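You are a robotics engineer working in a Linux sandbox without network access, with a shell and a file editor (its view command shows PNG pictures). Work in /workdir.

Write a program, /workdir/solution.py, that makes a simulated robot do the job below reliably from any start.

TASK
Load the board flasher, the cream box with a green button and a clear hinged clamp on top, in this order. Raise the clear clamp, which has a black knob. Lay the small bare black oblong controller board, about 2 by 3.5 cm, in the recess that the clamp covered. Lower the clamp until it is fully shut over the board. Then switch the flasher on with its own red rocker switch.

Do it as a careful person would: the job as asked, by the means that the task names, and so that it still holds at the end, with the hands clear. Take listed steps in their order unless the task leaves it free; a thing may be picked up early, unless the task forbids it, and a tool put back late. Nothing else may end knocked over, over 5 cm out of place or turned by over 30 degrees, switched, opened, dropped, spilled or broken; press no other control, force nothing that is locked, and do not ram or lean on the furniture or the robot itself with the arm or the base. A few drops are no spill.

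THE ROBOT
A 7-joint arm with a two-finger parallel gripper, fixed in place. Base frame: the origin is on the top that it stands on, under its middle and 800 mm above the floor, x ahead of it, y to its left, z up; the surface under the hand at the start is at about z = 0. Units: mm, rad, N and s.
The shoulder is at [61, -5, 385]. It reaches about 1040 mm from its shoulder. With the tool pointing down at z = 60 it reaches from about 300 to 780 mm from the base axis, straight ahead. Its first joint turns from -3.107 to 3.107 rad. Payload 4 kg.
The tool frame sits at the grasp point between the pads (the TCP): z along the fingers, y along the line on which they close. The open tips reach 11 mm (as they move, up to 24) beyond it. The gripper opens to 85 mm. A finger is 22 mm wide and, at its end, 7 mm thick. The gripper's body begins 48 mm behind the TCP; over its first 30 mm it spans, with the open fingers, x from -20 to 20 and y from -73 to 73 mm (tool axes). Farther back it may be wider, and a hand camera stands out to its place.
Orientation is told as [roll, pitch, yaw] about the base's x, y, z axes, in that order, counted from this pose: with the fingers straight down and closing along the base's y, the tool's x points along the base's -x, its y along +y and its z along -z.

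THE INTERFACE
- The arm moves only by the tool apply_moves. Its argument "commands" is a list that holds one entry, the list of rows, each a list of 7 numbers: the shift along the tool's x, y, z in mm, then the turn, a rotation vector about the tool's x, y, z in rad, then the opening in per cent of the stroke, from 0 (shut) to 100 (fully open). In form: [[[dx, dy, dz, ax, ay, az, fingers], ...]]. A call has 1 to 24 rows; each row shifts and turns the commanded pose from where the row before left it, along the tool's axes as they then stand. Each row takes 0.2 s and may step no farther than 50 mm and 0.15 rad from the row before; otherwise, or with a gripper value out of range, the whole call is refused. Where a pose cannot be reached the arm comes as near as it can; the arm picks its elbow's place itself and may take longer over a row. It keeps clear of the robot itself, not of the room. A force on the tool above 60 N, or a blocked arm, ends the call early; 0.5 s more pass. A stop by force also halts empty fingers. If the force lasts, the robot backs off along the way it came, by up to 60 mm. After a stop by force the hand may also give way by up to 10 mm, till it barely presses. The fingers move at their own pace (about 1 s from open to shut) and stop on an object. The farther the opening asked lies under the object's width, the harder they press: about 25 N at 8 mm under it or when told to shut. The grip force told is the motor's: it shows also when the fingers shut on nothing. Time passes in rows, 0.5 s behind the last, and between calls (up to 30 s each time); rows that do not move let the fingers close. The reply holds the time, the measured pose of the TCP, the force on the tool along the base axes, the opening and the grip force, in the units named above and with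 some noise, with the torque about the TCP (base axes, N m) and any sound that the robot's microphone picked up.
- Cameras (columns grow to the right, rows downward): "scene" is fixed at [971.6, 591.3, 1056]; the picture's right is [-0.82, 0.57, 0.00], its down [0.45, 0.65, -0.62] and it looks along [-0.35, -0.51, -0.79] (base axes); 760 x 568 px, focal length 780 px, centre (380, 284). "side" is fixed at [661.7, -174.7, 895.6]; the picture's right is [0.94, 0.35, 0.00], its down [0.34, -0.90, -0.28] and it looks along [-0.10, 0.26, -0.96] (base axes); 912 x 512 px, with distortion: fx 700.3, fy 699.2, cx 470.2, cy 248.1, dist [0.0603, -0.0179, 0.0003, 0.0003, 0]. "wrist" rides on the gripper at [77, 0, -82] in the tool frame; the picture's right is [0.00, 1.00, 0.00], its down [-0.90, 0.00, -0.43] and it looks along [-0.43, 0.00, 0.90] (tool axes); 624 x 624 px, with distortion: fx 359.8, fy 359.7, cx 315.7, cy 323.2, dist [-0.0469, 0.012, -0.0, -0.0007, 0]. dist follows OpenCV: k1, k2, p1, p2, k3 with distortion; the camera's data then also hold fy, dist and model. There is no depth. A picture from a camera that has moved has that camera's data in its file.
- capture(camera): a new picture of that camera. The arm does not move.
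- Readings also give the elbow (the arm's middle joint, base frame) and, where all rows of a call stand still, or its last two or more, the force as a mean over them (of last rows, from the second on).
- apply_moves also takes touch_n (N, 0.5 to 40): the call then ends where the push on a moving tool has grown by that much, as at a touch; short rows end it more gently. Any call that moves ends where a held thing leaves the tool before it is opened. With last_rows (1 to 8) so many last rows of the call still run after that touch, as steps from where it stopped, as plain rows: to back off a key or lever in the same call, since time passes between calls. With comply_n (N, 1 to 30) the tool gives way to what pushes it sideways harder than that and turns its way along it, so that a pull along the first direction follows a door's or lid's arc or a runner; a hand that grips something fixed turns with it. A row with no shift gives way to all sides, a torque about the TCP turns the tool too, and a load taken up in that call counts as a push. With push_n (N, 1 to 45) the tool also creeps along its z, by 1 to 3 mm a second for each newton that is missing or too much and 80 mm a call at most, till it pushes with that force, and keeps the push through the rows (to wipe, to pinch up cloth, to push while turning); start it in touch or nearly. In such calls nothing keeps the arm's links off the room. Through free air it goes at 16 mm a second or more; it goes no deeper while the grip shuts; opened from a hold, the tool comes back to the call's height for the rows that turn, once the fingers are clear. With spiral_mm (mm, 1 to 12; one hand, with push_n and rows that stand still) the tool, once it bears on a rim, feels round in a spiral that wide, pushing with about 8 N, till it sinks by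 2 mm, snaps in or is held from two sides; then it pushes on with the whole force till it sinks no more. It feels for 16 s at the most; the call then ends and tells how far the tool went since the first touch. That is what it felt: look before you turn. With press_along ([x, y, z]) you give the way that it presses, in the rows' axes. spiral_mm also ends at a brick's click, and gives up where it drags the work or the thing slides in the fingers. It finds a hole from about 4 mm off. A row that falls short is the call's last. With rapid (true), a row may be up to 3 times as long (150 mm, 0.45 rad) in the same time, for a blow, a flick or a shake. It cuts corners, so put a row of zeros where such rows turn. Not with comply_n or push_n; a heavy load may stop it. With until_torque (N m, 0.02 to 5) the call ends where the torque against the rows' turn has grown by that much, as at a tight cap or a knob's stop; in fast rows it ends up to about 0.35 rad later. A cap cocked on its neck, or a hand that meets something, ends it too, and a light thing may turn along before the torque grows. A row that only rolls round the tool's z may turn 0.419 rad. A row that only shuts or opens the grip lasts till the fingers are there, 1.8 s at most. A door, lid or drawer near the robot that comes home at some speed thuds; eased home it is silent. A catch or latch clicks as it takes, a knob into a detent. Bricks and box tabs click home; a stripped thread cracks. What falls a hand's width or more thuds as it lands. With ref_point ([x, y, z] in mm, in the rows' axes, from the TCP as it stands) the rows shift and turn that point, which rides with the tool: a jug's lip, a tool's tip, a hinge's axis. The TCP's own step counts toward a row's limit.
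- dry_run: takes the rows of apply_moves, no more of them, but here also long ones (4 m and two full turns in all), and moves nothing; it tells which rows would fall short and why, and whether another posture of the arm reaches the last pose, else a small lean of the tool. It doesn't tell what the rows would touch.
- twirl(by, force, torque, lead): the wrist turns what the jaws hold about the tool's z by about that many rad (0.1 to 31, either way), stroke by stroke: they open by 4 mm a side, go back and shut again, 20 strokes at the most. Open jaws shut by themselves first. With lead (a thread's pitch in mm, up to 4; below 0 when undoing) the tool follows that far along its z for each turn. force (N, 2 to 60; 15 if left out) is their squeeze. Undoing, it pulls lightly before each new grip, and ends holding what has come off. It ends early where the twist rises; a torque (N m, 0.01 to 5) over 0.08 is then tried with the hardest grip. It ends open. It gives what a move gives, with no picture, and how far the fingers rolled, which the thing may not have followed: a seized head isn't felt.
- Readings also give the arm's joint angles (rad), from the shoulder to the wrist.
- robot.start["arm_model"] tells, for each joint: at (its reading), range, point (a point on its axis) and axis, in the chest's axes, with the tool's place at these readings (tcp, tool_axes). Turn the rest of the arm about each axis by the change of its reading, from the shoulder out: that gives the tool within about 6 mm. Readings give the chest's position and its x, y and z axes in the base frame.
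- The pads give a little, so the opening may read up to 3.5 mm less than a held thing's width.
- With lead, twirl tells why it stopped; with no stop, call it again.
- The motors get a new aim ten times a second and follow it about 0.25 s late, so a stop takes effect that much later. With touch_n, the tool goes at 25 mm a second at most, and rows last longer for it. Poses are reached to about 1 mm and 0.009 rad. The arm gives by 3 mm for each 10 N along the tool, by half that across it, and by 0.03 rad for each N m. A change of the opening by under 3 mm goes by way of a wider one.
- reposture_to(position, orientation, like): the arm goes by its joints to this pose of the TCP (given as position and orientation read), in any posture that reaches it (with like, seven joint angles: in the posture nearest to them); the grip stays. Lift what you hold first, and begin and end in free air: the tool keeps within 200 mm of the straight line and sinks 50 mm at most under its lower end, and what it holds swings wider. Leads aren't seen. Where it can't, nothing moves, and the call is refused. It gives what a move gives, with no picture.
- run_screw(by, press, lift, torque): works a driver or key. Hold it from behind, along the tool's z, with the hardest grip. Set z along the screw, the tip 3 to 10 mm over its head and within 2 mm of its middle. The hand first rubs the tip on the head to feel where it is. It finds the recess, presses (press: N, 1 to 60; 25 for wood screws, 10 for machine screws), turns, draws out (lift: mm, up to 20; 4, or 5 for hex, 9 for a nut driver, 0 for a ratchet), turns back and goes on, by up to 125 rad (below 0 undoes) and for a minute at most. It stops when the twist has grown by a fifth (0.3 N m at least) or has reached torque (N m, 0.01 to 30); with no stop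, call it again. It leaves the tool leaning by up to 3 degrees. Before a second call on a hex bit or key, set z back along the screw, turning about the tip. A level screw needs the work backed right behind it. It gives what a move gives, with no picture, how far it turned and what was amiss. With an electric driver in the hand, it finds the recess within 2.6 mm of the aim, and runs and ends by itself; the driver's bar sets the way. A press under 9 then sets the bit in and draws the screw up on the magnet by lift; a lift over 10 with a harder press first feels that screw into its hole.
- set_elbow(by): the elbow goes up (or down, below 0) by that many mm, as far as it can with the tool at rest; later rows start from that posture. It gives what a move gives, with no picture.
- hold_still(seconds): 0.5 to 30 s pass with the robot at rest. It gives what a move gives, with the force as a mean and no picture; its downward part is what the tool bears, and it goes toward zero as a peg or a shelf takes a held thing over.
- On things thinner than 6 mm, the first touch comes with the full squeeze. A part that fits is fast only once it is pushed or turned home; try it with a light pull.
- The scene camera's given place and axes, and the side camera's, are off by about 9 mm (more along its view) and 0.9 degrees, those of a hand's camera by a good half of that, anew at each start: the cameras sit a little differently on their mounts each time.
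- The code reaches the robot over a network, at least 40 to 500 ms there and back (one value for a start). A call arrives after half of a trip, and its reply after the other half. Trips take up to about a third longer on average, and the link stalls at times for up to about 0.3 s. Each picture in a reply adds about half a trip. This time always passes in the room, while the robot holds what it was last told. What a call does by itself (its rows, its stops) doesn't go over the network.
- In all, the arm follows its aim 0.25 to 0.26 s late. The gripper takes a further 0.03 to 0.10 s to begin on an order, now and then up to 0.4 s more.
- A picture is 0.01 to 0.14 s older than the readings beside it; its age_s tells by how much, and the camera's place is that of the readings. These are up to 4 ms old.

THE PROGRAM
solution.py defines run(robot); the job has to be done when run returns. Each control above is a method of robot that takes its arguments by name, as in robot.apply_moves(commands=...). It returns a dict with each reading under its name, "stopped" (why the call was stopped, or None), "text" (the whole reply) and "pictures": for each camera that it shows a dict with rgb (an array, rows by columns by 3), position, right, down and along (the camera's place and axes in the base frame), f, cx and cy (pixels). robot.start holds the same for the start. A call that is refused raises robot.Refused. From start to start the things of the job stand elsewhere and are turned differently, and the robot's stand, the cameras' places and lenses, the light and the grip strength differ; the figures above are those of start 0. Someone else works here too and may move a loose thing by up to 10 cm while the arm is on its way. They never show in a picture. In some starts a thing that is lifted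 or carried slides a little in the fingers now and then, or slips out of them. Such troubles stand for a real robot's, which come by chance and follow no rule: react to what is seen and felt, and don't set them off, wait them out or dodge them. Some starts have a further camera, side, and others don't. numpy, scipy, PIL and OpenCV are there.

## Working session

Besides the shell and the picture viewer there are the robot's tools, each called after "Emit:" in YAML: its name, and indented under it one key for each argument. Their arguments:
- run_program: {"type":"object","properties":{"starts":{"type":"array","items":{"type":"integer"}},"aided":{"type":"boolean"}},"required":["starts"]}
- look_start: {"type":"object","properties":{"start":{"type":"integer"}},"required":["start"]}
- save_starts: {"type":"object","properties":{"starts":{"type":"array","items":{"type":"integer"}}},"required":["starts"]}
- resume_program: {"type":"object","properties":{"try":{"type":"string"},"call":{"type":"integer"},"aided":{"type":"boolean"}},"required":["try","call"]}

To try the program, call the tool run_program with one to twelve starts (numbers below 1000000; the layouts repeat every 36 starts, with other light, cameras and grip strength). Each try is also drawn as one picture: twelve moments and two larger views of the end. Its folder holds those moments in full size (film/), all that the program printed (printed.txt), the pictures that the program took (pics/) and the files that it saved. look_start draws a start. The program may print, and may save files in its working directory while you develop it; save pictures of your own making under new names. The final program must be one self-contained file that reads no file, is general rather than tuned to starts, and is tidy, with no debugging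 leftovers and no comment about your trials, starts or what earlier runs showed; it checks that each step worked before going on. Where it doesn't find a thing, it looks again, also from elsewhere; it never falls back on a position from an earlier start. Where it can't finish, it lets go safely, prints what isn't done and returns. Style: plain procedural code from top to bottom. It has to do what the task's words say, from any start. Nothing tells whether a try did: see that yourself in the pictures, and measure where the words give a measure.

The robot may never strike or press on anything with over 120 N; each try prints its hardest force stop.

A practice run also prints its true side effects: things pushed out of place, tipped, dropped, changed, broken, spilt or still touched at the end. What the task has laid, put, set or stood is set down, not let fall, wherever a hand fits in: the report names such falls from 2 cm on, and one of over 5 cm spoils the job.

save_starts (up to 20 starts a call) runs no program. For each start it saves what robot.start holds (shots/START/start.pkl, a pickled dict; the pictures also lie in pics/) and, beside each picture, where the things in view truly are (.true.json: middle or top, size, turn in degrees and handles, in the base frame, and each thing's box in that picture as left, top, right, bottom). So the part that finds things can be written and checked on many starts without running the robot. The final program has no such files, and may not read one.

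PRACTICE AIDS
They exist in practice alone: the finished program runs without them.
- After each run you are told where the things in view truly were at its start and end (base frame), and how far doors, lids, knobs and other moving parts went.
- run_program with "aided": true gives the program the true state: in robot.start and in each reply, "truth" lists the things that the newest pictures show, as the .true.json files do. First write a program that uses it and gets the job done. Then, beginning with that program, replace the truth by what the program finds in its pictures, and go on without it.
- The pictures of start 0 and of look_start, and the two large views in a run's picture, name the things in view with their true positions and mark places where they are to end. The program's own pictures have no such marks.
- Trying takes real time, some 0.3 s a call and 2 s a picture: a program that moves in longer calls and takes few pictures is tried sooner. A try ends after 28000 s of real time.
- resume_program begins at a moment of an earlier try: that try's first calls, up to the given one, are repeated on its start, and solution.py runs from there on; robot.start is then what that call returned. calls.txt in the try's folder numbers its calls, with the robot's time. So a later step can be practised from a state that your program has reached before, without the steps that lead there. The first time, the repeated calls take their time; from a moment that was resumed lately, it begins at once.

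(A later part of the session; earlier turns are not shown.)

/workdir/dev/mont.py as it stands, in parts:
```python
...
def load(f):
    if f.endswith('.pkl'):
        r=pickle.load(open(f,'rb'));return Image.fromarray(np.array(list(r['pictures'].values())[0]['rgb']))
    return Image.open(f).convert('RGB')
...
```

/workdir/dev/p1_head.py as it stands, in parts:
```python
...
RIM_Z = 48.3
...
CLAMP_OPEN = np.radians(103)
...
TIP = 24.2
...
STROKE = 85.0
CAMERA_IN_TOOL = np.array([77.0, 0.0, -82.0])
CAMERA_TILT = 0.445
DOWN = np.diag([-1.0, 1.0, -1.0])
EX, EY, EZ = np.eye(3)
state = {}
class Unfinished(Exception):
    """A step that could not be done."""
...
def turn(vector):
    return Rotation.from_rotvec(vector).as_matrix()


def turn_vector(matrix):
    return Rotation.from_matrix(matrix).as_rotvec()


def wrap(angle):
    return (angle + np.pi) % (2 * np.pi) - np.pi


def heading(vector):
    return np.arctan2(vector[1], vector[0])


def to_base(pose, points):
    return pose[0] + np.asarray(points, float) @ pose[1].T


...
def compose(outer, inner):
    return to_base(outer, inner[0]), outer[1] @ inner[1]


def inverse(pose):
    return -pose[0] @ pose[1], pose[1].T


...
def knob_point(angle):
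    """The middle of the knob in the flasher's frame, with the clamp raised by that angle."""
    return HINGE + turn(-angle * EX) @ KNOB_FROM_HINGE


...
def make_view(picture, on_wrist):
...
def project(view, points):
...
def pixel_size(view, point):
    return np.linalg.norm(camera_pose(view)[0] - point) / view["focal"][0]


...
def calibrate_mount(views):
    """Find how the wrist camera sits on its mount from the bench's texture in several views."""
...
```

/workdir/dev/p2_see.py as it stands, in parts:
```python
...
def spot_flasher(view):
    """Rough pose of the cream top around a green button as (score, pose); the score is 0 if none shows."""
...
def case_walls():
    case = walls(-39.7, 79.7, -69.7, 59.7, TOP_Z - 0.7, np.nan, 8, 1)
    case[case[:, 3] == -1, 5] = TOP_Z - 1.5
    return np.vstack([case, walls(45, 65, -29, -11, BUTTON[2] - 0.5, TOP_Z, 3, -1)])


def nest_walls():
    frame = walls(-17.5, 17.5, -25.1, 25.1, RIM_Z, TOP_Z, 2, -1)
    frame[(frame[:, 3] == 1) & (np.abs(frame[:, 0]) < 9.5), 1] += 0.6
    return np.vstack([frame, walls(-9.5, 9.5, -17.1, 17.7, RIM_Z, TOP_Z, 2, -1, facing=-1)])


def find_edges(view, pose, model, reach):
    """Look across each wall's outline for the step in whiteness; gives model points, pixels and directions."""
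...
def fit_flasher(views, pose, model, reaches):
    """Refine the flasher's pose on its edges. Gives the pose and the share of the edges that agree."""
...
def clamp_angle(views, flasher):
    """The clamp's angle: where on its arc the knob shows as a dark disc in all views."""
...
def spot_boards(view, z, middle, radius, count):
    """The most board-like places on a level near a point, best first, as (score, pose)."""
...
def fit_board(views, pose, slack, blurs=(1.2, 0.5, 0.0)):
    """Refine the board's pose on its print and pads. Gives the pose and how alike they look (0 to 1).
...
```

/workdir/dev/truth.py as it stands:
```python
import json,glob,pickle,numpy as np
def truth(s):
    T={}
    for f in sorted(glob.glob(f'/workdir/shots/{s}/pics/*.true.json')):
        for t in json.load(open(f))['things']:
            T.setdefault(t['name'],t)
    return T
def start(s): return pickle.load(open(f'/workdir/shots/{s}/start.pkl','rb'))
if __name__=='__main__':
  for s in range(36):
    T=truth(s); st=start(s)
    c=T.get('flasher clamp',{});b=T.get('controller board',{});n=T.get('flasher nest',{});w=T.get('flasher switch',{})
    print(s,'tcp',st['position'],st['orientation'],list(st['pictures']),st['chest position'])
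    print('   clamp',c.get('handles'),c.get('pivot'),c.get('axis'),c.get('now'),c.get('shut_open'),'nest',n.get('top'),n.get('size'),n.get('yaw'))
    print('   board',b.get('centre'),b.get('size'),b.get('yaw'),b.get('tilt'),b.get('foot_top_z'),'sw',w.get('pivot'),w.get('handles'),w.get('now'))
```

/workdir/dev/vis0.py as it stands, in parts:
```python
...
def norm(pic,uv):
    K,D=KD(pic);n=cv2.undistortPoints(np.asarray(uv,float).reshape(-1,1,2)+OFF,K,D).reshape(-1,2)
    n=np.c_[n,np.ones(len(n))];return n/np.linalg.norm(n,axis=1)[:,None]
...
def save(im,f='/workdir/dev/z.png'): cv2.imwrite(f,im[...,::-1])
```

```bash
cd /workdir/dev; cat > t6.py <<'E'
exec(open('p1_head.py').read()+open('p2_see.py').read())
import truth,time,sys,pickle
np.set_printoptions(precision=2,suppress=True,linewidth=160)
def V(D,n): return make_view(pickle.load(open(f'../runs/{D}/{n}.pkl','rb'))['pictures']['wrist'],True)
def show(po): return f"{po[0]} rpy {Rotation.from_matrix(po[1]).as_euler('xyz',degrees=True)}"
def resid(views,po,model):
    for v in views:
        pts,px,ac,n=find_edges(v,po,model,1.5)
        e=np.sum((px-project(v,to_base(po,pts)))*ac,1)*pixel_size(v,po[0]+45*EZ)
        groups={}
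        for p,x in zip(pts,e):
            r=model[np.argmin(np.linalg.norm(model[:,:2]-p[:2],axis=1))]
            groups.setdefault((('x%.0f'%r[0]) if r[2] else ('y%.0f'%r[1]))+('b' if p[2]!=r[4] else ''),[]).append(x)
        print('     ',' '.join(f'{k}:{np.median(g):.2f}' for k,g in sorted(groups.items())))
if __name__=='__main__':
  for D,fs in (('003_start26',[f'f{i}' for i in range(7)]),('004_start21',['f0','f1','f2','f3'])):
    state['mount']=np.zeros(6)
    vs=[V(D,n) for n in fs];t=time.time();print(calibrate_mount(vs),state['mount'],time.time()-t)
    sc,po=spot_flasher(vs[0]);print(sc,show(po))
    t=time.time();po,q=fit_flasher(vs,po,case_walls(),(6,3,1.5));print(show(po),q,time.time()-t);resid(vs,po,case_walls())
    print('clamp',clamp_angle(vs,po),[clamp_angle([v],po) for v in vs[:2]])
    if D[2]=='3':
        bs=[V(D,n) for n in ('b0','b1','b2','shut')]
        sc,b=spot_boards(bs[0],7,np.array([500,-30,0]),100,1)[0];print(sc,show(b))
        t=time.time();b,q=fit_board(bs,b,(3,.3));print(show(b),q,time.time()-t)
        for v in bs: b1,q=fit_board([v],b,(3,.3));print('  ',show(b1),q)
    else:
        os_=[V(D,n) for n in ('k6','o0','o1','o2')]
        p2,q=fit_flasher(os_[1:],po,nest_walls(),(3,1.5,1));print('nest',show(p2),q);resid(os_,p2,nest_walls());resid(os_,p2,case_walls())
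        for v in os_: p1,q=fit_flasher([v],p2,nest_walls(),(1.5,1));print('  ',show(p1),q)
        print('clamp',clamp_angle(os_[1:],p2),[clamp_angle([v],po) for v in os_])
E
python3 t6.py
```

```text
True [ 2.01 -1.56 -5.97  0.    0.    0.  ] 5.2074103355407715
0.89419305 [802.59  -3.72   0.  ] rpy [  0.   0. -90.]
[802.72  -4.2   -1.35] rpy [  0.     0.   -90.04] 0.9150943396226415 0.3822360038757324
      x-40:-0.05 x45b:-0.39 x65:0.06 x80:-0.39 y-11b:-0.39 y-29:0.13 y-70:-0.46 y60:-0.20
      x-40:-0.03 x45b:-0.71 x65:0.17 x80:-0.27 y-11b:-0.42 y-29:0.22 y-70:-0.32 y60:-0.22
      x-40:-0.08 x45:-0.02 x65b:-0.30 y-11:0.03 y-29b:-0.13 y-70:-0.32 y60:-0.08
      x-40:0.09 x45b:-0.35 x65:0.03 x80:-0.40 y-11:0.25 y-29b:-0.79 y-70b:-0.35 y60:0.03
      x-40:-0.09 x45:0.21 x65b:-0.65 y-11:0.06 y-29b:-0.05 y-70:-0.24 y60:-0.09
      x-40:0.09 x45b:-0.17 x65:-0.02 x80:-0.46 y-11b:-0.46 y-29:0.24 y-70:-0.39 y60:-0.09
      x45b:-1.61 x65:1.09 x80:0.15 y-11:-0.15 y-29b:0.09 y-70:-0.24 y60:-0.15
clamp (np.float64(0.0), np.float64(1.1580608785152435)) [(np.float64(-0.017453292519943295), np.float64(1.0830395221710205)), (np.float64(0.03490658503988659), np.float64(1.2080636024475098))]
0.94339025 [502.6 -36.4   7. ] rpy [  0.   0. -45.]
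[502.86 -36.15   6.85] rpy [  0.58   0.59 -45.01] 0.8886387785646446 5.6898322105407715
   [502.82 -36.19   6.88] rpy [  0.19   0.1  -44.7 ] 0.9282865792612973
   [502.89 -35.92   6.85] rpy [  0.05   0.32 -45.06] 0.9095086707424728
   [503.05 -36.29   6.84] rpy [  0.11   0.1  -45.  ] 0.9077622368286827
   [502.72 -36.18   6.86] rpy [  2.38   0.4  -45.26] 0.923857777248774
True [ -1.06   3.3  -12.66  -0.     0.    -0.  ] 2.511084794998169
0.9521193 [717.85   4.71   0.  ] rpy [0. 0. 3.]
[719.     6.13  -1.11] rpy [0.  0.  1.4] 0.8611111111111112 0.2485179901123047
      x-40:-0.01 x45b:-0.13 x65:-0.20 x80:-0.55 y-11b:-0.09 y-29:0.03 y-70:-0.43 y60:-0.24
      x-40:0.16 x45b:-0.60 x65:0.08 x80:-0.43 y-11b:-1.28 y-29:0.70 y-70:-0.04
      x45b:-1.00 x65:0.37 x80:-0.32 y-11b:-0.35 y-29:0.10 y-70:-0.29 y60:-0.26
      x-40:-0.04 x45b:-0.38 x65:-0.07 x80:-0.58 y-11:0.41 y-29b:-1.05 y-70b:-0.49 y60:-0.04
clamp (np.float64(0.0), np.float64(1.112803041934967)) [(np.float64(0.008726646259971648), np.float64(1.0802998542785645)), (np.float64(-0.008726646259971648), np.float64(1.1861350536346436))]
nest [718.94   6.85  -0.33] rpy [0.   0.   0.99] 1.0034722222222223
      x-10b:-0.17 x-18:0.18 x10b:0.15 x18:-0.20 y-17b:-0.04 y-25:0.02 y18b:0.28 y25:-0.14 y26:-0.36
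      x-10b:-0.05 x-18:0.02 x10b:-0.07 x18:-0.02 y-17:-0.02 y-25b:-0.32 y18b:-0.30 y25:-0.16 y26:-0.30
      x-10b:-0.08 x-18:-0.02 x10b:0.02 x18:-0.05 y-17b:-0.05 y-25:-0.05 y18b:0.25 y25:-0.08 y26:-0.22
      x-10b:-0.02 x-18:-0.18 x10:-0.12 x18b:0.01 y-17:-0.02 y-25b:-0.18 y18b:-0.12 y25:-0.18 y26:-0.25
      x-40:-0.49 x45b:-0.36 x65:-0.30 x80:-0.80 y-11b:-0.23 y-29:-0.10 y-70:-0.80 y60:-0.58
      x-40:-0.69 x45b:0.16 x65:0.02 x80:-0.67 y-11:-0.12 y-29b:-0.53 y-70b:1.68 y60:-0.62
      x-40:-0.56 x45b:-0.56 x65:-0.02 x80:-0.42 y-11b:-0.12 y-29:0.02 y-70:-0.49 y60:-0.69
      x-40:-0.91 x45b:-0.38 x65:0.01 x80:-0.32 y-11:-0.12 y-29b:-0.51 y-70b:-0.22 y60:-0.71
   [718.78   6.72  -1.12] rpy [0.   0.   0.99] 1.0
   [718.92   7.1   -0.38] rpy [0.   0.   1.03] 1.0104166666666667
   [718.91   6.78  -1.09] rpy [0.   0.   0.93] 1.0104166666666667
   [718.92   7.12  -1.  ] rpy [0.   0.   0.98] 1.0104166666666667
clamp (np.float64(1.8151424220741028), np.float64(0.31208007532404736)) [(np.float64(1.8413223608540177), np.float64(0.8184044361114502)), (np.float64(1.0035643198967394), np.float64(0.8094558715820312)), (np.float64(1.8413223608540177), np.float64(0.8270502090454102)), (np.float64(1.1868238913561442), np.float64(0.41096067428588867))]
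```

```bash
cd /workdir/dev; cat > p3_move.py <<'E'

# ---------------------------------------------------------------- moving

def begin(robot):
    model = robot.start["arm_model"]
    joints = np.array(model["point"], float)
    state.update(robot=robot, reply=robot.start, mount=np.zeros(6), opening=STROKE, views=[])
    state["command"] = tool_pose()
    state["shoulder"] = np.array(robot.start["chest position"]) + joints[1]
    state["wrist_to_tcp"] = np.linalg.norm(joints[5] - model["tcp"])
    state["span"] = np.linalg.norm(joints[3] - joints[1]) + np.linalg.norm(joints[5] - joints[3]) - 12


def tool_pose():
    reply = state["reply"]
    return np.array(reply["position"], float), Rotation.from_euler("xyz", reply["orientation"]).as_matrix() @ DOWN


def force():
    return np.array(state["reply"].get("mean force", state["reply"]["contact_force"]), float)


def grip_width():
    return state["reply"]["grip_width"]


def shifted(pose, shift):
    return pose[0] + shift, pose[1]


def in_reach(pose):
    return np.linalg.norm(pose[0] - state["wrist_to_tcp"] * pose[1][:, 2] - state["shoulder"]) < state["span"]


def azimuth(point):
    return heading(point - state["shoulder"])


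def move(poses, opening=None, step=40.0, rest=0, **options):
    """Go through these tool poses in straight lines. Gives why the move was stopped, or None."""
    if opening is not None:
        state["opening"] = opening
    fingers = float(np.clip(100 * state["opening"] / STROKE, 0, 100))
    position, axes = state["command"]
    rows = []
    for goal, goal_axes in poses:
        spin = turn_vector(axes.T @ goal_axes)
        count = int(max(1, np.ceil(np.linalg.norm(goal - position) / step), np.ceil(np.linalg.norm(spin) / 0.13)))
        for _ in range(count):
            rows.append([*map(float, (goal - position) @ axes / count), *map(float, spin / count), fingers])
            axes = axes @ turn(spin / count)
        position = goal
    rows += [[0.0] * 6 + [fingers]] * rest
    for first in range(0, len(rows), 24):
        state["reply"] = state["robot"].apply_moves(commands=[rows[first:first + 24]], **options)
        if state["reply"]["stopped"]:
            state["command"] = tool_pose()
            return state["reply"]["stopped"]
    state["command"] = position, axes
    return None


def set_fingers(opening):
    move([], opening, rest=3)


def settle(goal, tolerance=0.3, tries=4):
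    """Nudge the command until the measured pose of the fingertips is the wanted one."""
    for attempt in range(tries + 1):
        now = tool_pose()
        miss = to_base(goal, TIP * EZ) - to_base(now, TIP * EZ)
        spin = turn_vector(goal[1] @ now[1].T)
        if np.linalg.norm(miss) < tolerance and np.linalg.norm(spin) < 0.03 * tolerance:
            return True
        if attempt < tries:
            position, axes = state["command"]
            move([(position + goal[0] - now[0], turn(spin) @ axes)], rest=1)
    return False


def leaning(yaw, lean):
    """Tool axes for a yaw (0: camera towards -x) and a lean given as a level rotation vector."""
    return turn(lean) @ turn(yaw * EZ) @ DOWN


def yaw_and_lean(axes):
    pivot = np.cross(-EZ, axes[:, 2])
    lean = pivot * np.arcsin(np.linalg.norm(pivot)) / max(np.linalg.norm(pivot), 1e-9)
    return heading((turn(-lean) @ axes @ DOWN)[:, 0]), lean


def outward_lean(point, angle):
    return angle * turn(azimuth(point) * EZ) @ -EY


def travel(goal, height, opening=None):
    """Rise to that height, cross to above the goal, turning the way the wrist allows, and go down to it."""
    start, start_axes = state["command"]
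    (start_yaw, start_lean), (goal_yaw, goal_lean) = yaw_and_lean(start_axes), yaw_and_lean(goal[1])
    joints = state["reply"]["joint angles"]
    wound = joints[6] + joints[4] * np.cos(joints[5])
    start_twist = wound + wrap(start_yaw - np.pi - azimuth(start) - wound)
    goal_twist = wrap(goal_yaw - np.pi - azimuth(goal[0]))
    first, last = np.r_[start[:2], max(start[2], height)], np.r_[goal[0][:2], max(goal[0][2], height)]
    count = int(max(1, np.ceil(abs(goal_twist - start_twist) / 0.115), np.ceil(np.linalg.norm(last - first) / 35)))
    poses = []
    for share in np.linspace(0, 1, count + 1):
        position = first + share * (last - first)
        yaw = np.pi + azimuth(position) + start_twist + share * (goal_twist - start_twist)
        lean = start_lean + share * (goal_lean - start_lean)
        for extra in np.arange(0, 0.6, 0.02):
            pose = position, leaning(yaw, lean + outward_lean(position, extra))
            if in_reach(pose):
                break
        poses.append(pose)
    if move(poses + [goal], opening, rest=1):
        raise Unfinished("the arm was stopped on its way")


def viewpoint(target, distance, yaw, lean):
    """The tool pose that has the wrist camera look at the target, leaning out as far as the reach asks."""
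    for angle in np.arange(lean, 1.0, 0.02):
        axes = leaning(yaw, outward_lean(target, angle))
        sight = np.array([-np.sin(CAMERA_TILT), 0, np.cos(CAMERA_TILT)])
        pose = target - axes @ (CAMERA_IN_TOOL + distance * sight), axes
        if in_reach(pose):
            break
    return pose


def capture(camera="wrist"):
    return make_view(state["robot"].capture(camera=camera)["pictures"][camera], camera == "wrist")


def look_at(target, distance, twist=0.0, lean=CAMERA_TILT):
    """A wrist picture of the target. At twist 0 the camera rides on the side away from the robot."""
    pose = viewpoint(target, distance, np.pi + azimuth(target) + twist, lean)
    travel(pose, min(160.0, pose[0][2] + 40), STROKE)
    return capture()

E
cat > devwrap.py <<'E'


import pickle as _pk
np.set_printoptions(precision=2,suppress=True,linewidth=160)
def show(po): return f"{np.round(po[0],2)} rpy {np.round(Rotation.from_matrix(po[1]).as_euler('xyz',degrees=True),2)}"
class _Spy:
    def __init__(s,r): s.r=r;s.start=r.start;s.Refused=r.Refused;s.n=0;s.log=[]
    def __getattr__(s,k):
        def f(**a):
            r=getattr(s.r,k)(**a);s.n+=1
            s.log.append((s.n,k,a,{x:y for x,y in r.items() if x!='pictures'}))
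            if 'position' in r:
                extra=[l for l in r['text'].split('\n') if l.split(':')[0] not in ('t','position','orientation','contact_force','grip_width','gripper_force','joint angles','elbow','chest position','chest axes','ft_torque','mean force','mean torque',"joints allow a turn about the tool's z of")]
                print(f"   #{s.n} {k[:7]} t{r['t']} {r['position']} {r['orientation']} F{r.get('mean force',r['contact_force'])} w{r['grip_width']} {r['gripper_force']} q{np.round(r['joint angles'],2)}",r['stopped'] or '',*extra)
            elif 'truth' in r:
                print(f'   #{s.n} {k}',*[(t['name'].split()[-1],*[t[x] for x in ('now','top','yaw','tilt') if x in t],*([t['centre'],t['foot_top_z']] if t['name']=='controller board' else [])) for t in r['truth'] if t['name'] in('flasher clamp','controller board','flasher switch','flasher nest')])
            else: print(f'   #{s.n} {k}',r['text'][:300].replace('\n',' | '))
            return r
        return f
_run=run
def run(robot):
    spy=_Spy(robot)
    try:_run(spy)
    finally:_pk.dump((spy.log,state.get('mount')),open('log.pkl','wb'))
E
cat > x1.py <<'E'
def knob_tool(fl,a,axes): return to_base(fl,knob_point(a))-axes@[3,0,TIP-5],axes
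def run(robot):
    begin(robot)
    sc,fl=max((spot_flasher(make_view(p,False)) for c,p in robot.start['pictures'].items() if c!='wrist'),key=lambda x:x[0])
    sc,bd=spot_boards(make_view(robot.start['pictures']['scene'],False),7,np.array([500,0,0]),200,1)[0]
    mid=to_base(fl,[10,-5,45])
    vs=[look_at(mid,*a) for a in ((220,1.3,.15),(300,0,.44),(220,0,.75),(190,0,.44),(220,-1.3,.15))]
    print(calibrate_mount(vs),state['mount'][:3],state['mount'][3:]*57.3)
    fl,q=fit_flasher(vs,spot_flasher(vs[1])[1],case_walls(),(6,3,1.5));print('FL',show(fl),q)
    fl=(fl[0]+[0,0,1],fl[1])
    axes=fl[1]@leaning(np.pi/2,np.zeros(3))
    g=knob_tool(fl,0,axes)
    travel(shifted(g,15*EZ),150,26);settle(shifted(g,15*EZ));move([g],step=5);set_fingers(0)
    move([knob_tool(fl,a,axes) for a in np.linspace(0,CLAMP_OPEN,23)[1:]]);set_fingers(26)
    move([shifted(state['command'],40*EZ)])
    vn=[look_at(to_base(fl,[0,0,45]),*a) for a in ((250,-1.3,.15),(250,0,.44))]
    fl,q=fit_flasher(vn,fl,nest_walls(),(3,1.5,1));print('NEST',show(fl),q)
    v=look_at(bd[0],280,0,.2)
    sc,bd=spot_boards(v,7,bd[0],100,1)[0];print('BD',sc,show(bd))
    ax=bd[1]@leaning(np.pi/2,np.zeros(3))
    travel((bd[0]+[0,0,100],ax),150,26);v2=capture()
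    bd,q=fit_board([v,v2],bd,(3,.3));print('BD',show(bd),q)
    ax=bd[1]@leaning(np.pi/2,np.zeros(3))
    g=(to_base(bd,[0,0,-1.6])-ax[:,2]*TIP,ax)
    move([shifted(g,12*EZ)]);settle(shifted(g,12*EZ));v3=capture()
    b1,q=fit_board([v3],bd,(3,.3));print('BD near',show(b1),q)
    move([shifted(g,3*EZ)]);settle(shifted(g,3*EZ))
    print('goal',show(g))
    move([shifted(state['command'],-6*EZ)],step=1,touch_n=2)
    move([],rest=4);capture()
    for i in range(3): move([shifted(state['command'],.3*EZ)],rest=4)
    set_fingers(0);inhand=compose(inverse(tool_pose()),b1);print('expect',show(inhand));capture()
    move([shifted(state['command'],30*EZ)],step=10,rest=1)
    v=capture();b2,q=fit_board([v],compose(tool_pose(),inhand),(3,.3));inhand=compose(inverse(tool_pose()),b2);print('inhand',show(inhand),q)
    seat=compose(fl,(np.array([0,0,RIM_Z+1.6+1.0]),np.eye(3)))
    g=compose(seat,inverse(inhand))
    travel(shifted(g,80*EZ),150);v=capture()
    f2,q=fit_flasher([v],fl,nest_walls(),(1.5,1));print('NEST',show(f2),q)
    b2,q=fit_board([v],compose(tool_pose(),inhand),(3,.3));inhand=compose(inverse(tool_pose()),b2);print('inhand',show(inhand),q)
    g=compose(seat,inverse(inhand));print('goal',show(g))
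    move([shifted(g,45*EZ)],rest=1);capture()
    move([shifted(g,4*EZ)],rest=1);settle(shifted(g,4*EZ),.15,6)
    move([shifted(state['command'],-4*EZ)],rest=1);settle(g,.15,6)
    move([],rest=8);v=capture()
    b2,q=fit_board([v],compose(tool_pose(),inhand),(3,.3));print('in nest frame',show(compose(inverse(fl),b2)),q)
    set_fingers(24);v=capture()
    b2,q=fit_board([v],shifted(b2,-4*EZ),(3,.3));print('in nest frame',show(compose(inverse(fl),b2)),q)
    move([shifted(state['command'],40*EZ)],rest=1);v=capture()
    b2,q=fit_board([v],b2,(3,.3));print('in nest frame',show(compose(inverse(fl),b2)),q)
E
cat p1_head.py p2_see.py p3_move.py x1.py devwrap.py > ../solution.py
```

```text
(no output)
```

Emit:
run_program:
  starts: [24]
  aided: true

```text
start 24: the program ran to its end; ended at 118 s after 74 calls; force stops 0; side effects: none; picture: runs/005_start24/film.png
truly, at the start (base frame, mm): flasher clamp middle [725.0, -41.0, 57.0], turned to -0.0 degrees (shut 0.0, open 105.0); controller board middle [502.0, -35.0, 7.0], turned -45.0 degrees; flasher nest top [725.0, -41.0, 45.0], turned 35.0 degrees; flasher switch middle [746.0, -116.0, 25.0], turned to -12.0 degrees (shut -12.0, open 12.0); cable middle [556.0, -25.0, 6.0], turned to 0.0 degrees (shut -55.0, open 55.0); white ribbon cable middle [538.0, -7.0, 6.0], turned -45.0 degrees; cable middle [601.0, 18.0, 6.0], turned to 0.0 degrees (shut -55.0, open 55.0); cable middle [521.0, 10.0, 6.0], turned to -0.0 degrees (shut -55.0, open 55.0); white ribbon cable middle [583.0, 36.0, 6.0], turned -45.0 degrees; cable middle [503.0, 28.0, 6.0], turned to -0.0 degrees (shut -55.0, open 55.0); cable middle [565.0, 53.0, 6.0], turned to -0.0 degrees (shut -55.0, open 55.0); cable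 middle [547.0, 70.0, 6.0], turned to -0.0 degrees (shut -55.0, open 55.0); cable middle [641.0, 57.0, 6.0], turned to 0.0 degrees (shut -55.0, open 55.0); cable middle [493.0, 54.0, 5.0], turned to 0.0 degrees (shut -55.0, open 55.0); cable middle [470.0, 36.0, 5.0], turned to 0.0 degrees (shut -55.0, open 55.0); rainbow ribbon cable middle [515.0, 72.0, 5.0], turned -45.0 degrees
truly, at the end (base frame, mm): flasher clamp middle [695.0, 2.0, 96.0], turned to 104.0 degrees (shut 0.0, open 105.0); controller board middle [503.0, -35.0, 7.0], turned -45.0 degrees; flasher nest top [724.0, -42.0, 45.0], turned 34.0 degrees; flasher switch middle [744.0, -116.0, 25.0], turned to -12.0 degrees (shut -12.0, open 12.0); flash button middle [781.0, -28.0, 47.0], slid to -0.0 (shut 0.0, open 3.0); board flasher middle [744.0, -35.0, 31.0], turned 34.0 degrees; cable middle [641.0, 57.0, 6.0], turned to 0.0 degrees (shut -55.0, open 55.0); cable middle [602.0, 18.0, 6.0], turned to 0.0 degrees (shut -55.0, open 55.0); keycap puller middle [686.0, -185.0, 8.0], turned -37.0 degrees; white ribbon cable middle [624.0, 75.0, 6.0], turned -45.0 degrees; white ribbon cable middle [583.0, 36.0, 6.0], turned -45.0 degrees; trackball middle [820.0, -198.0, 21.0], turned -45.0 degrees; cable middle [556.0, -25.0, 6.0], turned to 0.0 degrees (shut -55.0, open 55.0); ball rest ring middle [820.0, -198.0, 4.0], turned -45.0 degrees; cable middle [607.0, 93.0, 6.0], turned to -0.0 degrees (shut -55.0, open 55.0); bag of audio jacks middle [682.0, 139.0, 8.0], turned -45.0 degrees
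truly, parts that move: flasher clamp turns from 0 (shut) to 105 (open) degrees: -0 at the start, -0 to 104 on the way, 104 at the end; flasher switch turns from -12 (shut) to 12 (open) degrees: -12 at the start, -12 to -12 on the way, -12 at the end; cable turns from -55 (shut) to 55 (open) degrees: 0 at the start, 0 to 0 on the way, 0 at the end; cable turns from -55 (shut) to 55 (open) degrees: 0 at the start, 0 to 0 on the way, 0 at the end; cable turns from -55 (shut) to 55 (open) degrees: -0 at the start, -0 to -0 on the way, -0 at the end; cable turns from -55 (shut) to 55 (open) degrees: -0 at the start, -0 to -0 on the way, -0 at the end; cable turns from -55 (shut) to 55 (open) degrees: -0 at the start, -0 to -0 on the way, -0 at the end; cable turns from -55 (shut) to 55 (open) degrees: -0 at the start, -0 to -0 on the way, -0 at the end
] 
   #59 apply_m t101.4 [724.9, -46.3, 76.5] [-0.051, -0.164, 2.117] F[-0.1, 0.7, -0.2] w0.1 20.4 q[-0.05  1.26  0.3   0.76 -0.48  1.24 -0.69] 
   #60 apply_m t102.5 [725.4, -45.3, 77.7] [-0.063, -0.16, 2.128] F[-0.2, -0.5, 0.6] w0.1 20.6 q[-0.05  1.25  0.3   0.78 -0.48  1.22 -0.68] 
   #61 apply_m t103.6 [724.7, -46.2, 77.2] [-0.058, -0.169, 2.126] F[1.7, 0.4, 0.0] w0.1 20.7 q[-0.05  1.26  0.3   0.77 -0.48  1.24 -0.68] 
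   #62 apply_m t104.7 [724.6, -46.3, 73.0] [-0.058, -0.169, 2.126] F[-0.7, -1.0, 0.1] w0.1 19.9 q[-0.05  1.26  0.3   0.76 -0.48  1.23 -0.68] 
   #63 apply_m t105.7 [724.6, -46.3, 73.1] [-0.058, -0.169, 2.127] F[-0.2, -0.6, 0.4] w0.1 19.8 q[-0.05  1.26  0.3   0.77 -0.48  1.23 -0.68] 
   #64 apply_m t106.8 [724.9, -45.4, 72.9] [-0.057, -0.17, 2.117] F[-0.5, -0.4, -0.4] w0.1 20.6 q[-0.05  1.26  0.3   0.77 -0.48  1.23 -0.69] 
   #65 apply_m t107.8 [724.4, -46.2, 73.8] [-0.058, -0.169, 2.126] F[-0.6, -0.3, 1.0] w0.1 20.3 q[-0.05  1.26  0.3   0.77 -0.48  1.24 -0.68] 
   #66 apply_m t108.9 [725.0, -44.9, 72.7] [-0.057, -0.169, 2.127] F[0.3, 0.0, 0.8] w0.1 20.6 q[-0.05  1.26  0.3   0.76 -0.48  1.23 -0.68] 
   #67 apply_m t110.0 [724.4, -45.9, 73.6] [-0.057, -0.17, 2.126] F[0.1, -0.2, 0.1] w0.1 19.9 q[-0.05  1.26  0.3   0.77 -0.48  1.23 -0.68] 
   #68 apply_m t111.0 [725.4, -46.5, 73.8] [-0.058, -0.169, 2.128] F[0.2, -0.1, -0.6] w0.1 20.2 q[-0.05  1.27  0.3   0.76 -0.48  1.24 -0.68] 
   #69 apply_m t113.3 [725.3, -46.4, 73.8] [-0.058, -0.169, 2.128] F[0.15, -0.19, 0.07] w0.1 20.4 q[-0.05  1.27  0.3   0.76 -0.48  1.24 -0.68] 
   #70 capture ('clamp', 104.0) ('board', -45.0, 0, [503.0, -35.0, 7.0], [5.0, 9.0]) ('nest', [725.0, -42.0, 45.0], 34.0) ('switch', -12.0)
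in nest frame [-0.02 -0.77 51.44] rpy [ 0.08 -0.03  0.18] 0.05136199700111843
   #71 apply_m t115.8 [725.4, -46.0, 74.3] [-0.059, -0.164, 2.126] F[0.22, 0.06, 0.12] w23.8 0.1 q[-0.05  1.26  0.3   0.77 -0.48  1.23 -0.68] 
   #72 capture ('clamp', 104.0) ('board', -45.0, 0, [503.0, -35.0, 7.0], [5.0, 9.0]) ('nest', [724.0, -42.0, 45.0], 34.0) ('switch', -12.0)
in nest frame [-0.02 -0.77 47.44] rpy [ 0.08 -0.03  0.18] 0.006539097090139556
   #73 apply_m t117.9 [725.6, -45.3, 114.3] [-0.061, -0.164, 2.126] F[-0.5, -0.1, -0.8] w23.8 0.1 q[-0.05  1.2   0.3   0.77 -0.46  1.29 -0.7 ] 
   #74 capture ('clamp', 104.0) ('board', -45.0, 0, [503.0, -35.0, 7.0], [5.0, 9.0]) ('nest', [724.0, -42.0, 45.0], 34.0) ('switch', -12.0)
in nest frame [-0.16 -0.81 47.52] rpy [-1.72  0.54  0.24] 0.560182302838135
```

```bash
cd /workdir/runs/005_start24; sed -e 's/ q\[[^]]*\]//' -e "s/('clamp.*('board/('board/" -e "s/('nest.*//" printed.txt | sed -n '12,75p' | cut -c1-210; ls pics | grep png | tr '\n' ' '
```

```text
True [-3.29 -2.44  7.46] [ 0.17 -0.3   0.48]
FL [724.57 -41.47  -1.45] rpy [ 0.    0.   34.39] 0.8671171171171171
   #12 apply_m t31.6 [739.1, -63.3, 106.1] [-0.002, 0.006, 2.166] F[0.4, 0.2, -0.5] w25.6 0.1 
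   #13 apply_m t32.7 [739.0, -62.7, 104.7] [0.003, -0.001, 2.176] F[0.1, 0.0, -0.1] w25.6 0.1 
   #14 apply_m t33.8 [739.7, -63.5, 104.6] [-0.002, -0.005, 2.169] F[-0.1, -0.5, 0.7] w25.6 0.0 
   #15 apply_m t34.8 [739.2, -62.7, 105.4] [-0.002, -0.005, 2.169] F[0.0, -0.3, 0.5] w25.6 0.0 
   #16 apply_m t35.9 [739.2, -63.3, 104.7] [0.002, 0.007, 2.169] F[0.5, -0.6, 0.4] w25.6 0.1 
   #17 apply_m t37.1 [739.6, -63.6, 90.0] [0.002, 0.007, 2.169] F[0.2, 0.8, 0.4] w25.6 0.1 
   #18 apply_m t38.8 [740.5, -63.8, 90.8] [-0.007, 0.002, 2.171] F[0.53, -0.09, 0.06] w13.9 24.3 
   #19 apply_m t43.9 [683.8, 18.8, 141.8] [-0.004, 0.012, 2.167] F[2.8, -2.0, 0.4] w13.9 24.7 
   #20 apply_m t45.3 [682.0, 20.7, 140.6] [0.002, 0.004, 2.168] F[0.31, -0.31, 0.16] w25.9 0.0 
   #21 apply_m t46.3 [682.7, 20.9, 180.4] [0.002, 0.004, 2.168] F[0.3, -0.6, -1.6] w25.9 0.1 
   #22 apply_m t49.6 [711.0, -70.6, 188.0] [-0.141, 0.038, 1.78] F[0.5, -0.27, -0.02] w85.5 0.1 
   #23 capture ('board', -45.0, 0, [502.0, -35.0, 7.0], [5.0, 9.0]) 
   #24 apply_m t53.3 [691.6, -39.3, 187.6] [-0.002, 0.442, 3.084] F[-0.02, 0.04, -0.01] w85.5 0.0 
   #25 capture ('board', -45.0, 0, [502.0, -35.0, 7.0], [5.0, 9.0]) 
NEST [723.5  -41.76  -0.25] rpy [ 0.    0.   33.79] 1.0
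   #26 apply_m t55.9 [522.0, -19.6, 183.7] [-0.002, 0.201, 3.106] F[-0.67, -0.03, 0.24] w85.5 0.0 
   #27 capture ('board', -45.0, 0, [502.0, -35.0, 7.0], [5.0, 9.0]) 
BD 0.9392357 [500.6 -35.4   7. ] rpy [  0.   0. -45.]
   #28 apply_m t63.4 [501.0, -37.9, 107.1] [-0.002, 0.003, 0.782] F[0.3, 0.2, -0.6] w25.5 0.1 
   #29 capture ('board', -45.0, 0, [502.0, -35.0, 7.0], [5.0, 9.0]) 
BD [500.6 -35.4   7. ] rpy [  0.  -0. -45.] 0.857135599240356
   #30 apply_m t65.8 [500.9, -37.4, 41.9] [-0.002, 0.005, 0.782] F[0.7, -0.1, 0.7] w25.5 0.0 
   #31 apply_m t66.9 [500.6, -34.9, 41.2] [0.002, -0.005, 0.782] F[-1.4, -0.8, 0.3] w25.5 0.1 
   #32 apply_m t67.9 [500.7, -34.9, 41.2] [0.002, -0.005, 0.791] F[-0.2, 1.6, -0.1] w25.5 0.0 
   #33 apply_m t69.0 [499.9, -34.9, 41.7] [-0.002, 0.004, 0.782] F[-0.7, 0.8, -1.2] w25.5 0.1 
   #34 apply_m t70.0 [501.0, -35.4, 41.9] [-0.002, 0.002, 0.791] F[0.3, -0.8, -0.4] w25.5 0.0 
   #35 capture ('board', -45.0, 0, [502.0, -35.0, 7.0], [5.0, 9.0]) 
BD near [500.75 -35.39   6.98] rpy [  0.12   0.67 -44.95] 0.8796157617674257
   #36 apply_m t72.1 [500.1, -35.5, 32.6] [-0.002, 0.004, 0.784] F[-0.9, -0.4, 0.0] w25.5 0.1 
   #37 apply_m t73.2 [501.6, -35.3, 32.7] [0.001, -0.005, 0.782] F[-0.2, -0.1, -0.5] w25.5 0.0 
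   #38 apply_m t74.2 [500.3, -35.5, 32.6] [-0.002, 0.002, 0.793] F[-0.4, -0.3, -0.5] w25.5 0.0 
   #39 apply_m t75.3 [500.2, -35.7, 32.6] [0.001, -0.005, 0.782] F[-0.2, 0.3, 0.2] w25.5 0.0 
   #40 apply_m t76.4 [500.7, -34.8, 32.7] [-0.002, 0.002, 0.783] F[0.8, -0.2, 0.8] w25.5 0.0 
goal [500.6 -35.4  29.6] rpy [-180.    0. -135.]
   #41 apply_m t78.4 [501.4, -36.1, 28.7] [-0.002, 0.002, 0.782] F[-0.7, 0.1, 0.3] w25.5 0.1 stopped in row 6: the force on the tool changed by as much as was asked; the commanded pose now lies on the row's lin
   #42 apply_m t79.8 [501.5, -36.0, 28.8] [-0.002, 0.002, 0.782] F[0.05, -0.25, 0.17] w25.5 0.1 
   #43 capture ('board', -45.0, 0, [502.0, -35.0, 7.0], [5.0, 9.0]) 
   #44 apply_m t81.8 [501.5, -36.0, 28.8] [-0.002, 0.002, 0.782] F[0.02, -0.2, 0.27] w25.5 0.1 
   #45 apply_m t83.4 [501.5, -36.0, 28.8] [-0.002, 0.002, 0.782] F[0.02, -0.03, 0.07] w25.5 0.1 
   #46 apply_m t85.1 [500.6, -35.6, 29.5] [-0.002, 0.002, 0.782] F[-0.07, 0.15, 0.13] w25.5 0.1 
   #47 apply_m t86.9 [500.8, -35.5, 30.0] [-0.002, 0.002, 0.784] F[-0.78, 0.51, 1.42] w0.1 15.4 
expect [-0.09  0.16 23.02] rpy [-179.76   -0.78  -90.13]
   #48 capture ('board', -45.0, 0, [503.0, -35.0, 7.0], [5.0, 9.0]) 
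   #49 apply_m t88.3 [501.7, -36.1, 37.1] [-0.004, 0.002, 0.782] F[-0.6, -0.4, 1.0] w0.1 20.1 stopped in row 3: the held thing left the tool; the commanded pose is now the measured one stopped in row 3: the hel
   #50 capture ('board', -45.0, 0, [503.0, -35.0, 7.0], [5.0, 9.0]) 
inhand [-0.11  0.38 23.01] rpy [-177.37   -2.72  -91.93] 0.02004365229464833
   #51 apply_m t93.3 [721.3, -41.4, 153.5] [-0.047, 0.045, 2.131] F[0.3, -0.29, -0.17] w0.1 20.0 
   #52 capture ('board', -45.0, 0, [503.0, -35.0, 7.0], [5.0, 9.0]) 
NEST [723.46 -41.67  -0.84] rpy [ 0.    0.   33.75] 1.0104166666666667
inhand [-0.26  0.41 23.  ] rpy [170.52  -3.64 -92.02] 0.04891541975457003
goal [724.87 -45.72  73.27] rpy [-176.7     9.61  -58.25]
   #53 apply_m t95.6 [723.8, -46.5, 117.3] [-0.058, -0.169, 2.128] F[0.3, -0.4, -0.7] w0.1 20.6 
   #54 capture ('board', -45.0, 0, [503.0, -35.0, 7.0], [5.0, 9.0]) 
   #55 apply_m t97.2 [723.4, -45.3, 76.9] [-0.058, -0.17, 2.126] F[0.4, 0.3, 0.0] w0.1 20.3 
   #56 apply_m t98.2 [725.4, -46.2, 77.2] [-0.058, -0.17, 2.126] F[0.2, 0.0, -0.8] w0.1 20.1 
   #57 apply_m t99.3 [725.4, -46.0, 77.2] [-0.058, -0.169, 2.127] F[0.7, -1.4, 0.3] w0.1 20.3 
   #58 apply_m t100.4 [724.4, -44.8, 77.7] [-0.058, -0.169, 2.127] F[-0.6, -0.6, -0.5] w0.1 20.3 
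   #59 apply_m t101.4 [724.9, -46.3, 76.5] [-0.051, -0.164, 2.117] F[-0.1, 0.7, -0.2] w0.1 20.4 
   #60 apply_m t102.5 [725.4, -45.3, 77.7] [-0.063, -0.16, 2.128] F[-0.2, -0.5, 0.6] w0.1 20.6 
   #61 apply_m t103.6 [724.7, -46.2, 77.2] [-0.058, -0.169, 2.126] F[1.7, 0.4, 0.0] w0.1 20.7 
   #62 apply_m t104.7 [724.6, -46.3, 73.0] [-0.058, -0.169, 2.126] F[-0.7, -1.0, 0.1] w0.1 19.9 
   #63 apply_m t105.7 [724.6, -46.3, 73.1] [-0.058, -0.169, 2.127] F[-0.2, -0.6, 0.4] w0.1 19.8 
000_scene.png 000_side.png 000_wrist.png 004_wrist.png 007_wrist.png 009_wrist.png 011_wrist.png 014_wrist.png 030_wrist.png 032_wrist.png 035_wrist.png 038_wrist.png 045_wrist.png 055_wrist.png 061_wrist.png 063_wrist.png 066_wrist.png 068_wrist.png 087_wrist.png 089_wrist.png 092_wrist.png 
```

```bash
cd /workdir/runs/005_start24; python3 - <<'E'
import pickle,numpy as np
np.set_printoptions(precision=3,suppress=True,linewidth=200)
log,m=pickle.load(open('log.pkl','rb'))
for n,k,a,r in log:
    if n in(41,49):print(r['text'],list(r))
    if 55<=n<=69 and k=='apply_moves':print(n,np.array(a['commands'][0][0][:6]),r['position'],r['orientation'],r['joint angles'])
from PIL import Image
ims=[Image.open(f'pics/{n}_wrist.png').crop((215,290,415,490)).resize((600,600),Image.LANCZOS) for n in ('045','055','061')]
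M=Image.new('RGB',(1800,600));[M.paste(im,(600*i,0)) for i,im in enumerate(ims)];M.save('../../dev/z.png')
E
```

```text
t: 78.4
position: [501.4, -36.1, 28.7]
orientation: [-0.002, 0.002, 0.782]
contact_force: [-0.7, 0.1, 0.3]
ft_torque: [0.05, 0.0, 0.0]
grip_width: 25.5
gripper_force: 0.1
joint angles: [0.255, 0.991, 0.506, 1.881, -0.934, 0.524, -1.456]
elbow: [402.0, 82.8, 609.4]
joints allow a turn about the tool's z of: [1.745, -6.283]
chest position: [-0.0, 0.1, 384.8]
chest axes: [[1.0, 0.0, 0.0], [0.0, 1.0, 0.0], [0.0, 0.0, 1.0]]
stopped in row 6: the force on the tool changed by as much as was asked; the commanded pose now lies on the row's line, as far along as the tool got ['stopped', 'text', 't', 'position', 'orientation', 'contact_force', 'ft_torque', 'grip_width', 'gripper_force', 'joint angles', 'elbow', "joints allow a turn about the tool's z of", 'chest position', 'chest axes', 'stopped in row 6', 'truth']
t: 88.3
position: [501.7, -36.1, 37.1]
orientation: [-0.004, 0.002, 0.782]
contact_force: [-0.6, -0.4, 1.0]
ft_torque: [0.02, 0.05, -0.02]
grip_width: 0.1
gripper_force: 20.1
joint angles: [0.264, 0.974, 0.52, 1.887, -0.92, 0.538, -1.466]
elbow: [401.3, 83.6, 616.8]
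joints allow a turn about the tool's z of: [1.745, -6.283]
chest position: [-0.0, 0.1, 384.8]
chest axes: [[1.0, 0.0, 0.0], [0.0, 1.0, 0.0], [0.0, 0.0, 1.0]]
stopped in row 3: the held thing left the tool; the commanded pose is now the measured one ['stopped', 'text', 't', 'position', 'orientation', 'contact_force', 'ft_torque', 'grip_width', 'gripper_force', 'joint angles', 'elbow', "joints allow a turn about the tool's z of", 'chest position', 'chest axes', 'stopped in row 3', 'truth']
55 [ 3.421  1.163 20.179 -0.     0.     0.   ] [723.4, -45.3, 76.9] [-0.058, -0.17, 2.126] [-0.051, 1.255, 0.298, 0.775, -0.478, 1.236, -0.679]
56 [ 1.052 -1.061 -0.491 -0.     0.002  0.001] [725.4, -46.2, 77.2] [-0.058, -0.17, 2.126] [-0.054, 1.26, 0.3, 0.761, -0.478, 1.243, -0.681]
57 [-0.69   0.2    0.035 -0.     0.002  0.001] [725.4, -46.0, 77.2] [-0.058, -0.169, 2.127] [-0.052, 1.26, 0.3, 0.763, -0.478, 1.243, -0.681]
58 [-0.522  0.303 -0.    -0.     0.001  0.002] [724.4, -44.8, 77.7] [-0.058, -0.169, 2.127] [-0.051, 1.257, 0.3, 0.771, -0.478, 1.237, -0.681]
59 [ 1.085  0.093  0.256 -0.     0.001  0.002] [724.9, -46.3, 76.5] [-0.051, -0.164, 2.117] [-0.049, 1.26, 0.305, 0.763, -0.476, 1.241, -0.693]
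60 [-0.628 -0.315 -0.66   0.005 -0.004 -0.008] [725.4, -45.3, 77.7] [-0.063, -0.16, 2.128] [-0.049, 1.251, 0.3, 0.784, -0.478, 1.223, -0.677]
61 [ 0.146  0.695  0.371 -0.005 -0.007  0.004] [724.7, -46.2, 77.2] [-0.058, -0.169, 2.126] [-0.054, 1.258, 0.298, 0.766, -0.478, 1.241, -0.681]
62 [0.683 0.225 3.935 0.    0.    0.   ] [724.6, -46.3, 73.0] [-0.058, -0.169, 2.126] [-0.054, 1.265, 0.298, 0.764, -0.478, 1.234, -0.679]
63 [-0.394 -0.546 -0.173 -0.     0.001  0.001] [724.6, -46.3, 73.1] [-0.058, -0.169, 2.127] [-0.054, 1.265, 0.298, 0.766, -0.478, 1.234, -0.679]
64 [-0.377 -0.54  -0.075 -0.     0.001  0.002] [724.9, -45.4, 72.9] [-0.057, -0.17, 2.117] [-0.052, 1.265, 0.298, 0.766, -0.48, 1.232, -0.688]
65 [ 0.191  0.168 -0.416 -0.001  0.002 -0.008] [724.4, -46.2, 73.8] [-0.058, -0.169, 2.126] [-0.054, 1.264, 0.298, 0.766, -0.478, 1.236, -0.679]
66 [-0.07  -0.622  0.588 -0.     0.001  0.001] [725.0, -44.9, 72.7] [-0.057, -0.169, 2.127] [-0.052, 1.265, 0.298, 0.764, -0.478, 1.234, -0.681]
67 [ 0.525  0.503 -0.693  0.001  0.001  0.002] [724.4, -45.9, 73.6] [-0.057, -0.17, 2.126] [-0.054, 1.264, 0.298, 0.766, -0.478, 1.234, -0.679]
68 [ 0.145 -0.477  0.34   0.001  0.002  0.001] [725.4, -46.5, 73.8] [-0.058, -0.169, 2.128] [-0.054, 1.267, 0.298, 0.759, -0.478, 1.239, -0.681]
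69 [0. 0. 0. 0. 0. 0.] [725.3, -46.4, 73.8] [-0.058, -0.169, 2.128] [-0.054, 1.267, 0.298, 0.759, -0.478, 1.239, -0.681]
```

View /workdir/dev/z.png

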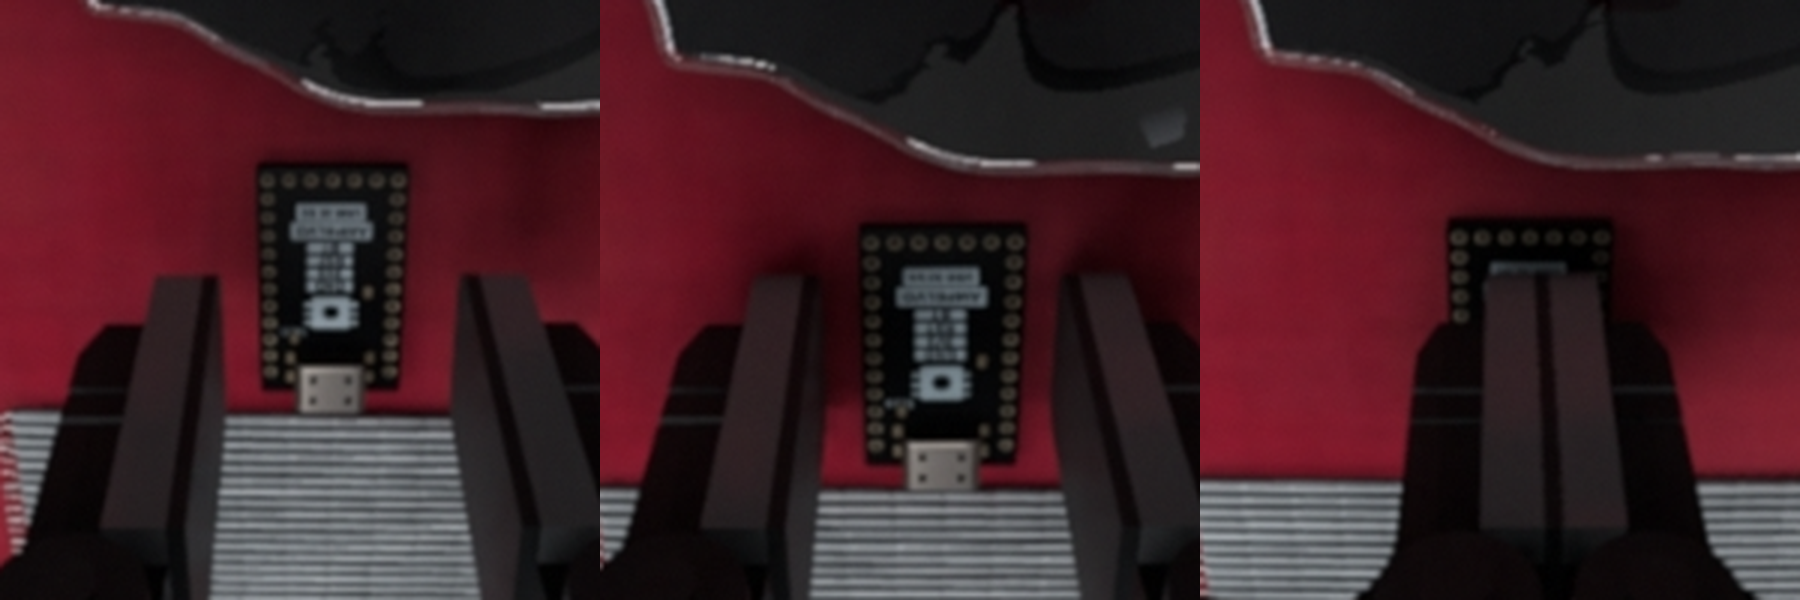

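```bash
cd /workdir/dev; cat > x2.py <<'E'
def run(robot):
    begin(robot)
    state['mount']=np.array([-3.29,-2.44,7.46,*np.radians([.17,-.3,.48])])
    bd=(np.array([501.,-35.4,6.9]),turn(np.radians(-45)*EZ))
    ax=bd[1]@leaning(np.pi/2,np.zeros(3))
    travel((bd[0]+[0,0,60],ax),150,26)
    for pitch in (0,-.2,.3):
        v=capture();bd,q=fit_board([v],bd,(3,.3));print('BD',show(bd),q)
        ax=turn(heading(bd[1][:,0])*EZ)@turn(-pitch*EX)@leaning(np.pi/2,np.zeros(3))
        g=(to_base(bd,[0,0,-1.6])-ax@[-11*np.sign(pitch)*.8,0,TIP]+EZ*abs(np.sin(pitch))*2.2,ax);print('goal',show(g))
        move([shifted(g,20*EZ)]);move([shifted(g,3*EZ)],rest=1)
        move([shifted(state['command'],-8*EZ)],step=1,touch_n=4)
        move([],rest=4)
        if pitch==0:
            for i in range(4): move([shifted(state['command'],-.5*EZ)],rest=4)
            move([shifted(state['command'],1*EZ)],rest=4)
        set_fingers(0);inhand=compose(inverse(tool_pose()),bd);print('expect',show(inhand));capture()
        c=state['command']
        move([shifted(c,20*EZ)],step=10,rest=1)
        v=capture();b2,q=fit_board([v],compose(tool_pose(),inhand),(3,.3));inhand=compose(inverse(tool_pose()),b2);print('inhand',show(inhand),q)
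        move([shifted(c,1.5*EZ)],step=5,rest=1);set_fingers(26);move([shifted(c,30*EZ)],rest=1)
    g=(np.array([770,-20,100.]),leaning(2.2,outward_lean(np.array([770,-20,100.]),.1)))
    travel(g,150)
    print('repeat from above')
    for i in range(5): move([shifted(g,10*EZ),g],step=5,rest=1)
    print('repeat from twist')
    for i in range(5): move([(g[0]+[-8,8,12],turn([.03,.03,.05])@g[1]),g],step=5,rest=1)
    print('with shift')
    for i in range(6): move([(g[0]+[-8,8,12],turn([.03,.03,.05])@g[1]),shifted(g,np.array([.25*i,.25*i,0]))],step=5,rest=1)
    print('ramp')
    for i in range(14): move([shifted(state['command'],np.array([0,.25,0]))])
    print('ramp')
    for i in range(14): move([shifted(state['command'],np.array([.25,0,0]))])
E
cat p1_head.py p2_see.py p3_move.py x2.py devwrap.py > ../solution.py
cat > pr.sh <<'E'
#!/bin/bash
# print a try's log, tersely
sed -e 's/ q\[[^]]*\]//' -e 's/; the commanded pose.*//' -e 's/apply_m //' /workdir/runs/$1*/printed.txt | cut -c1-${2:-200}
E
chmod +x pr.sh
```

```text
(no output)
```

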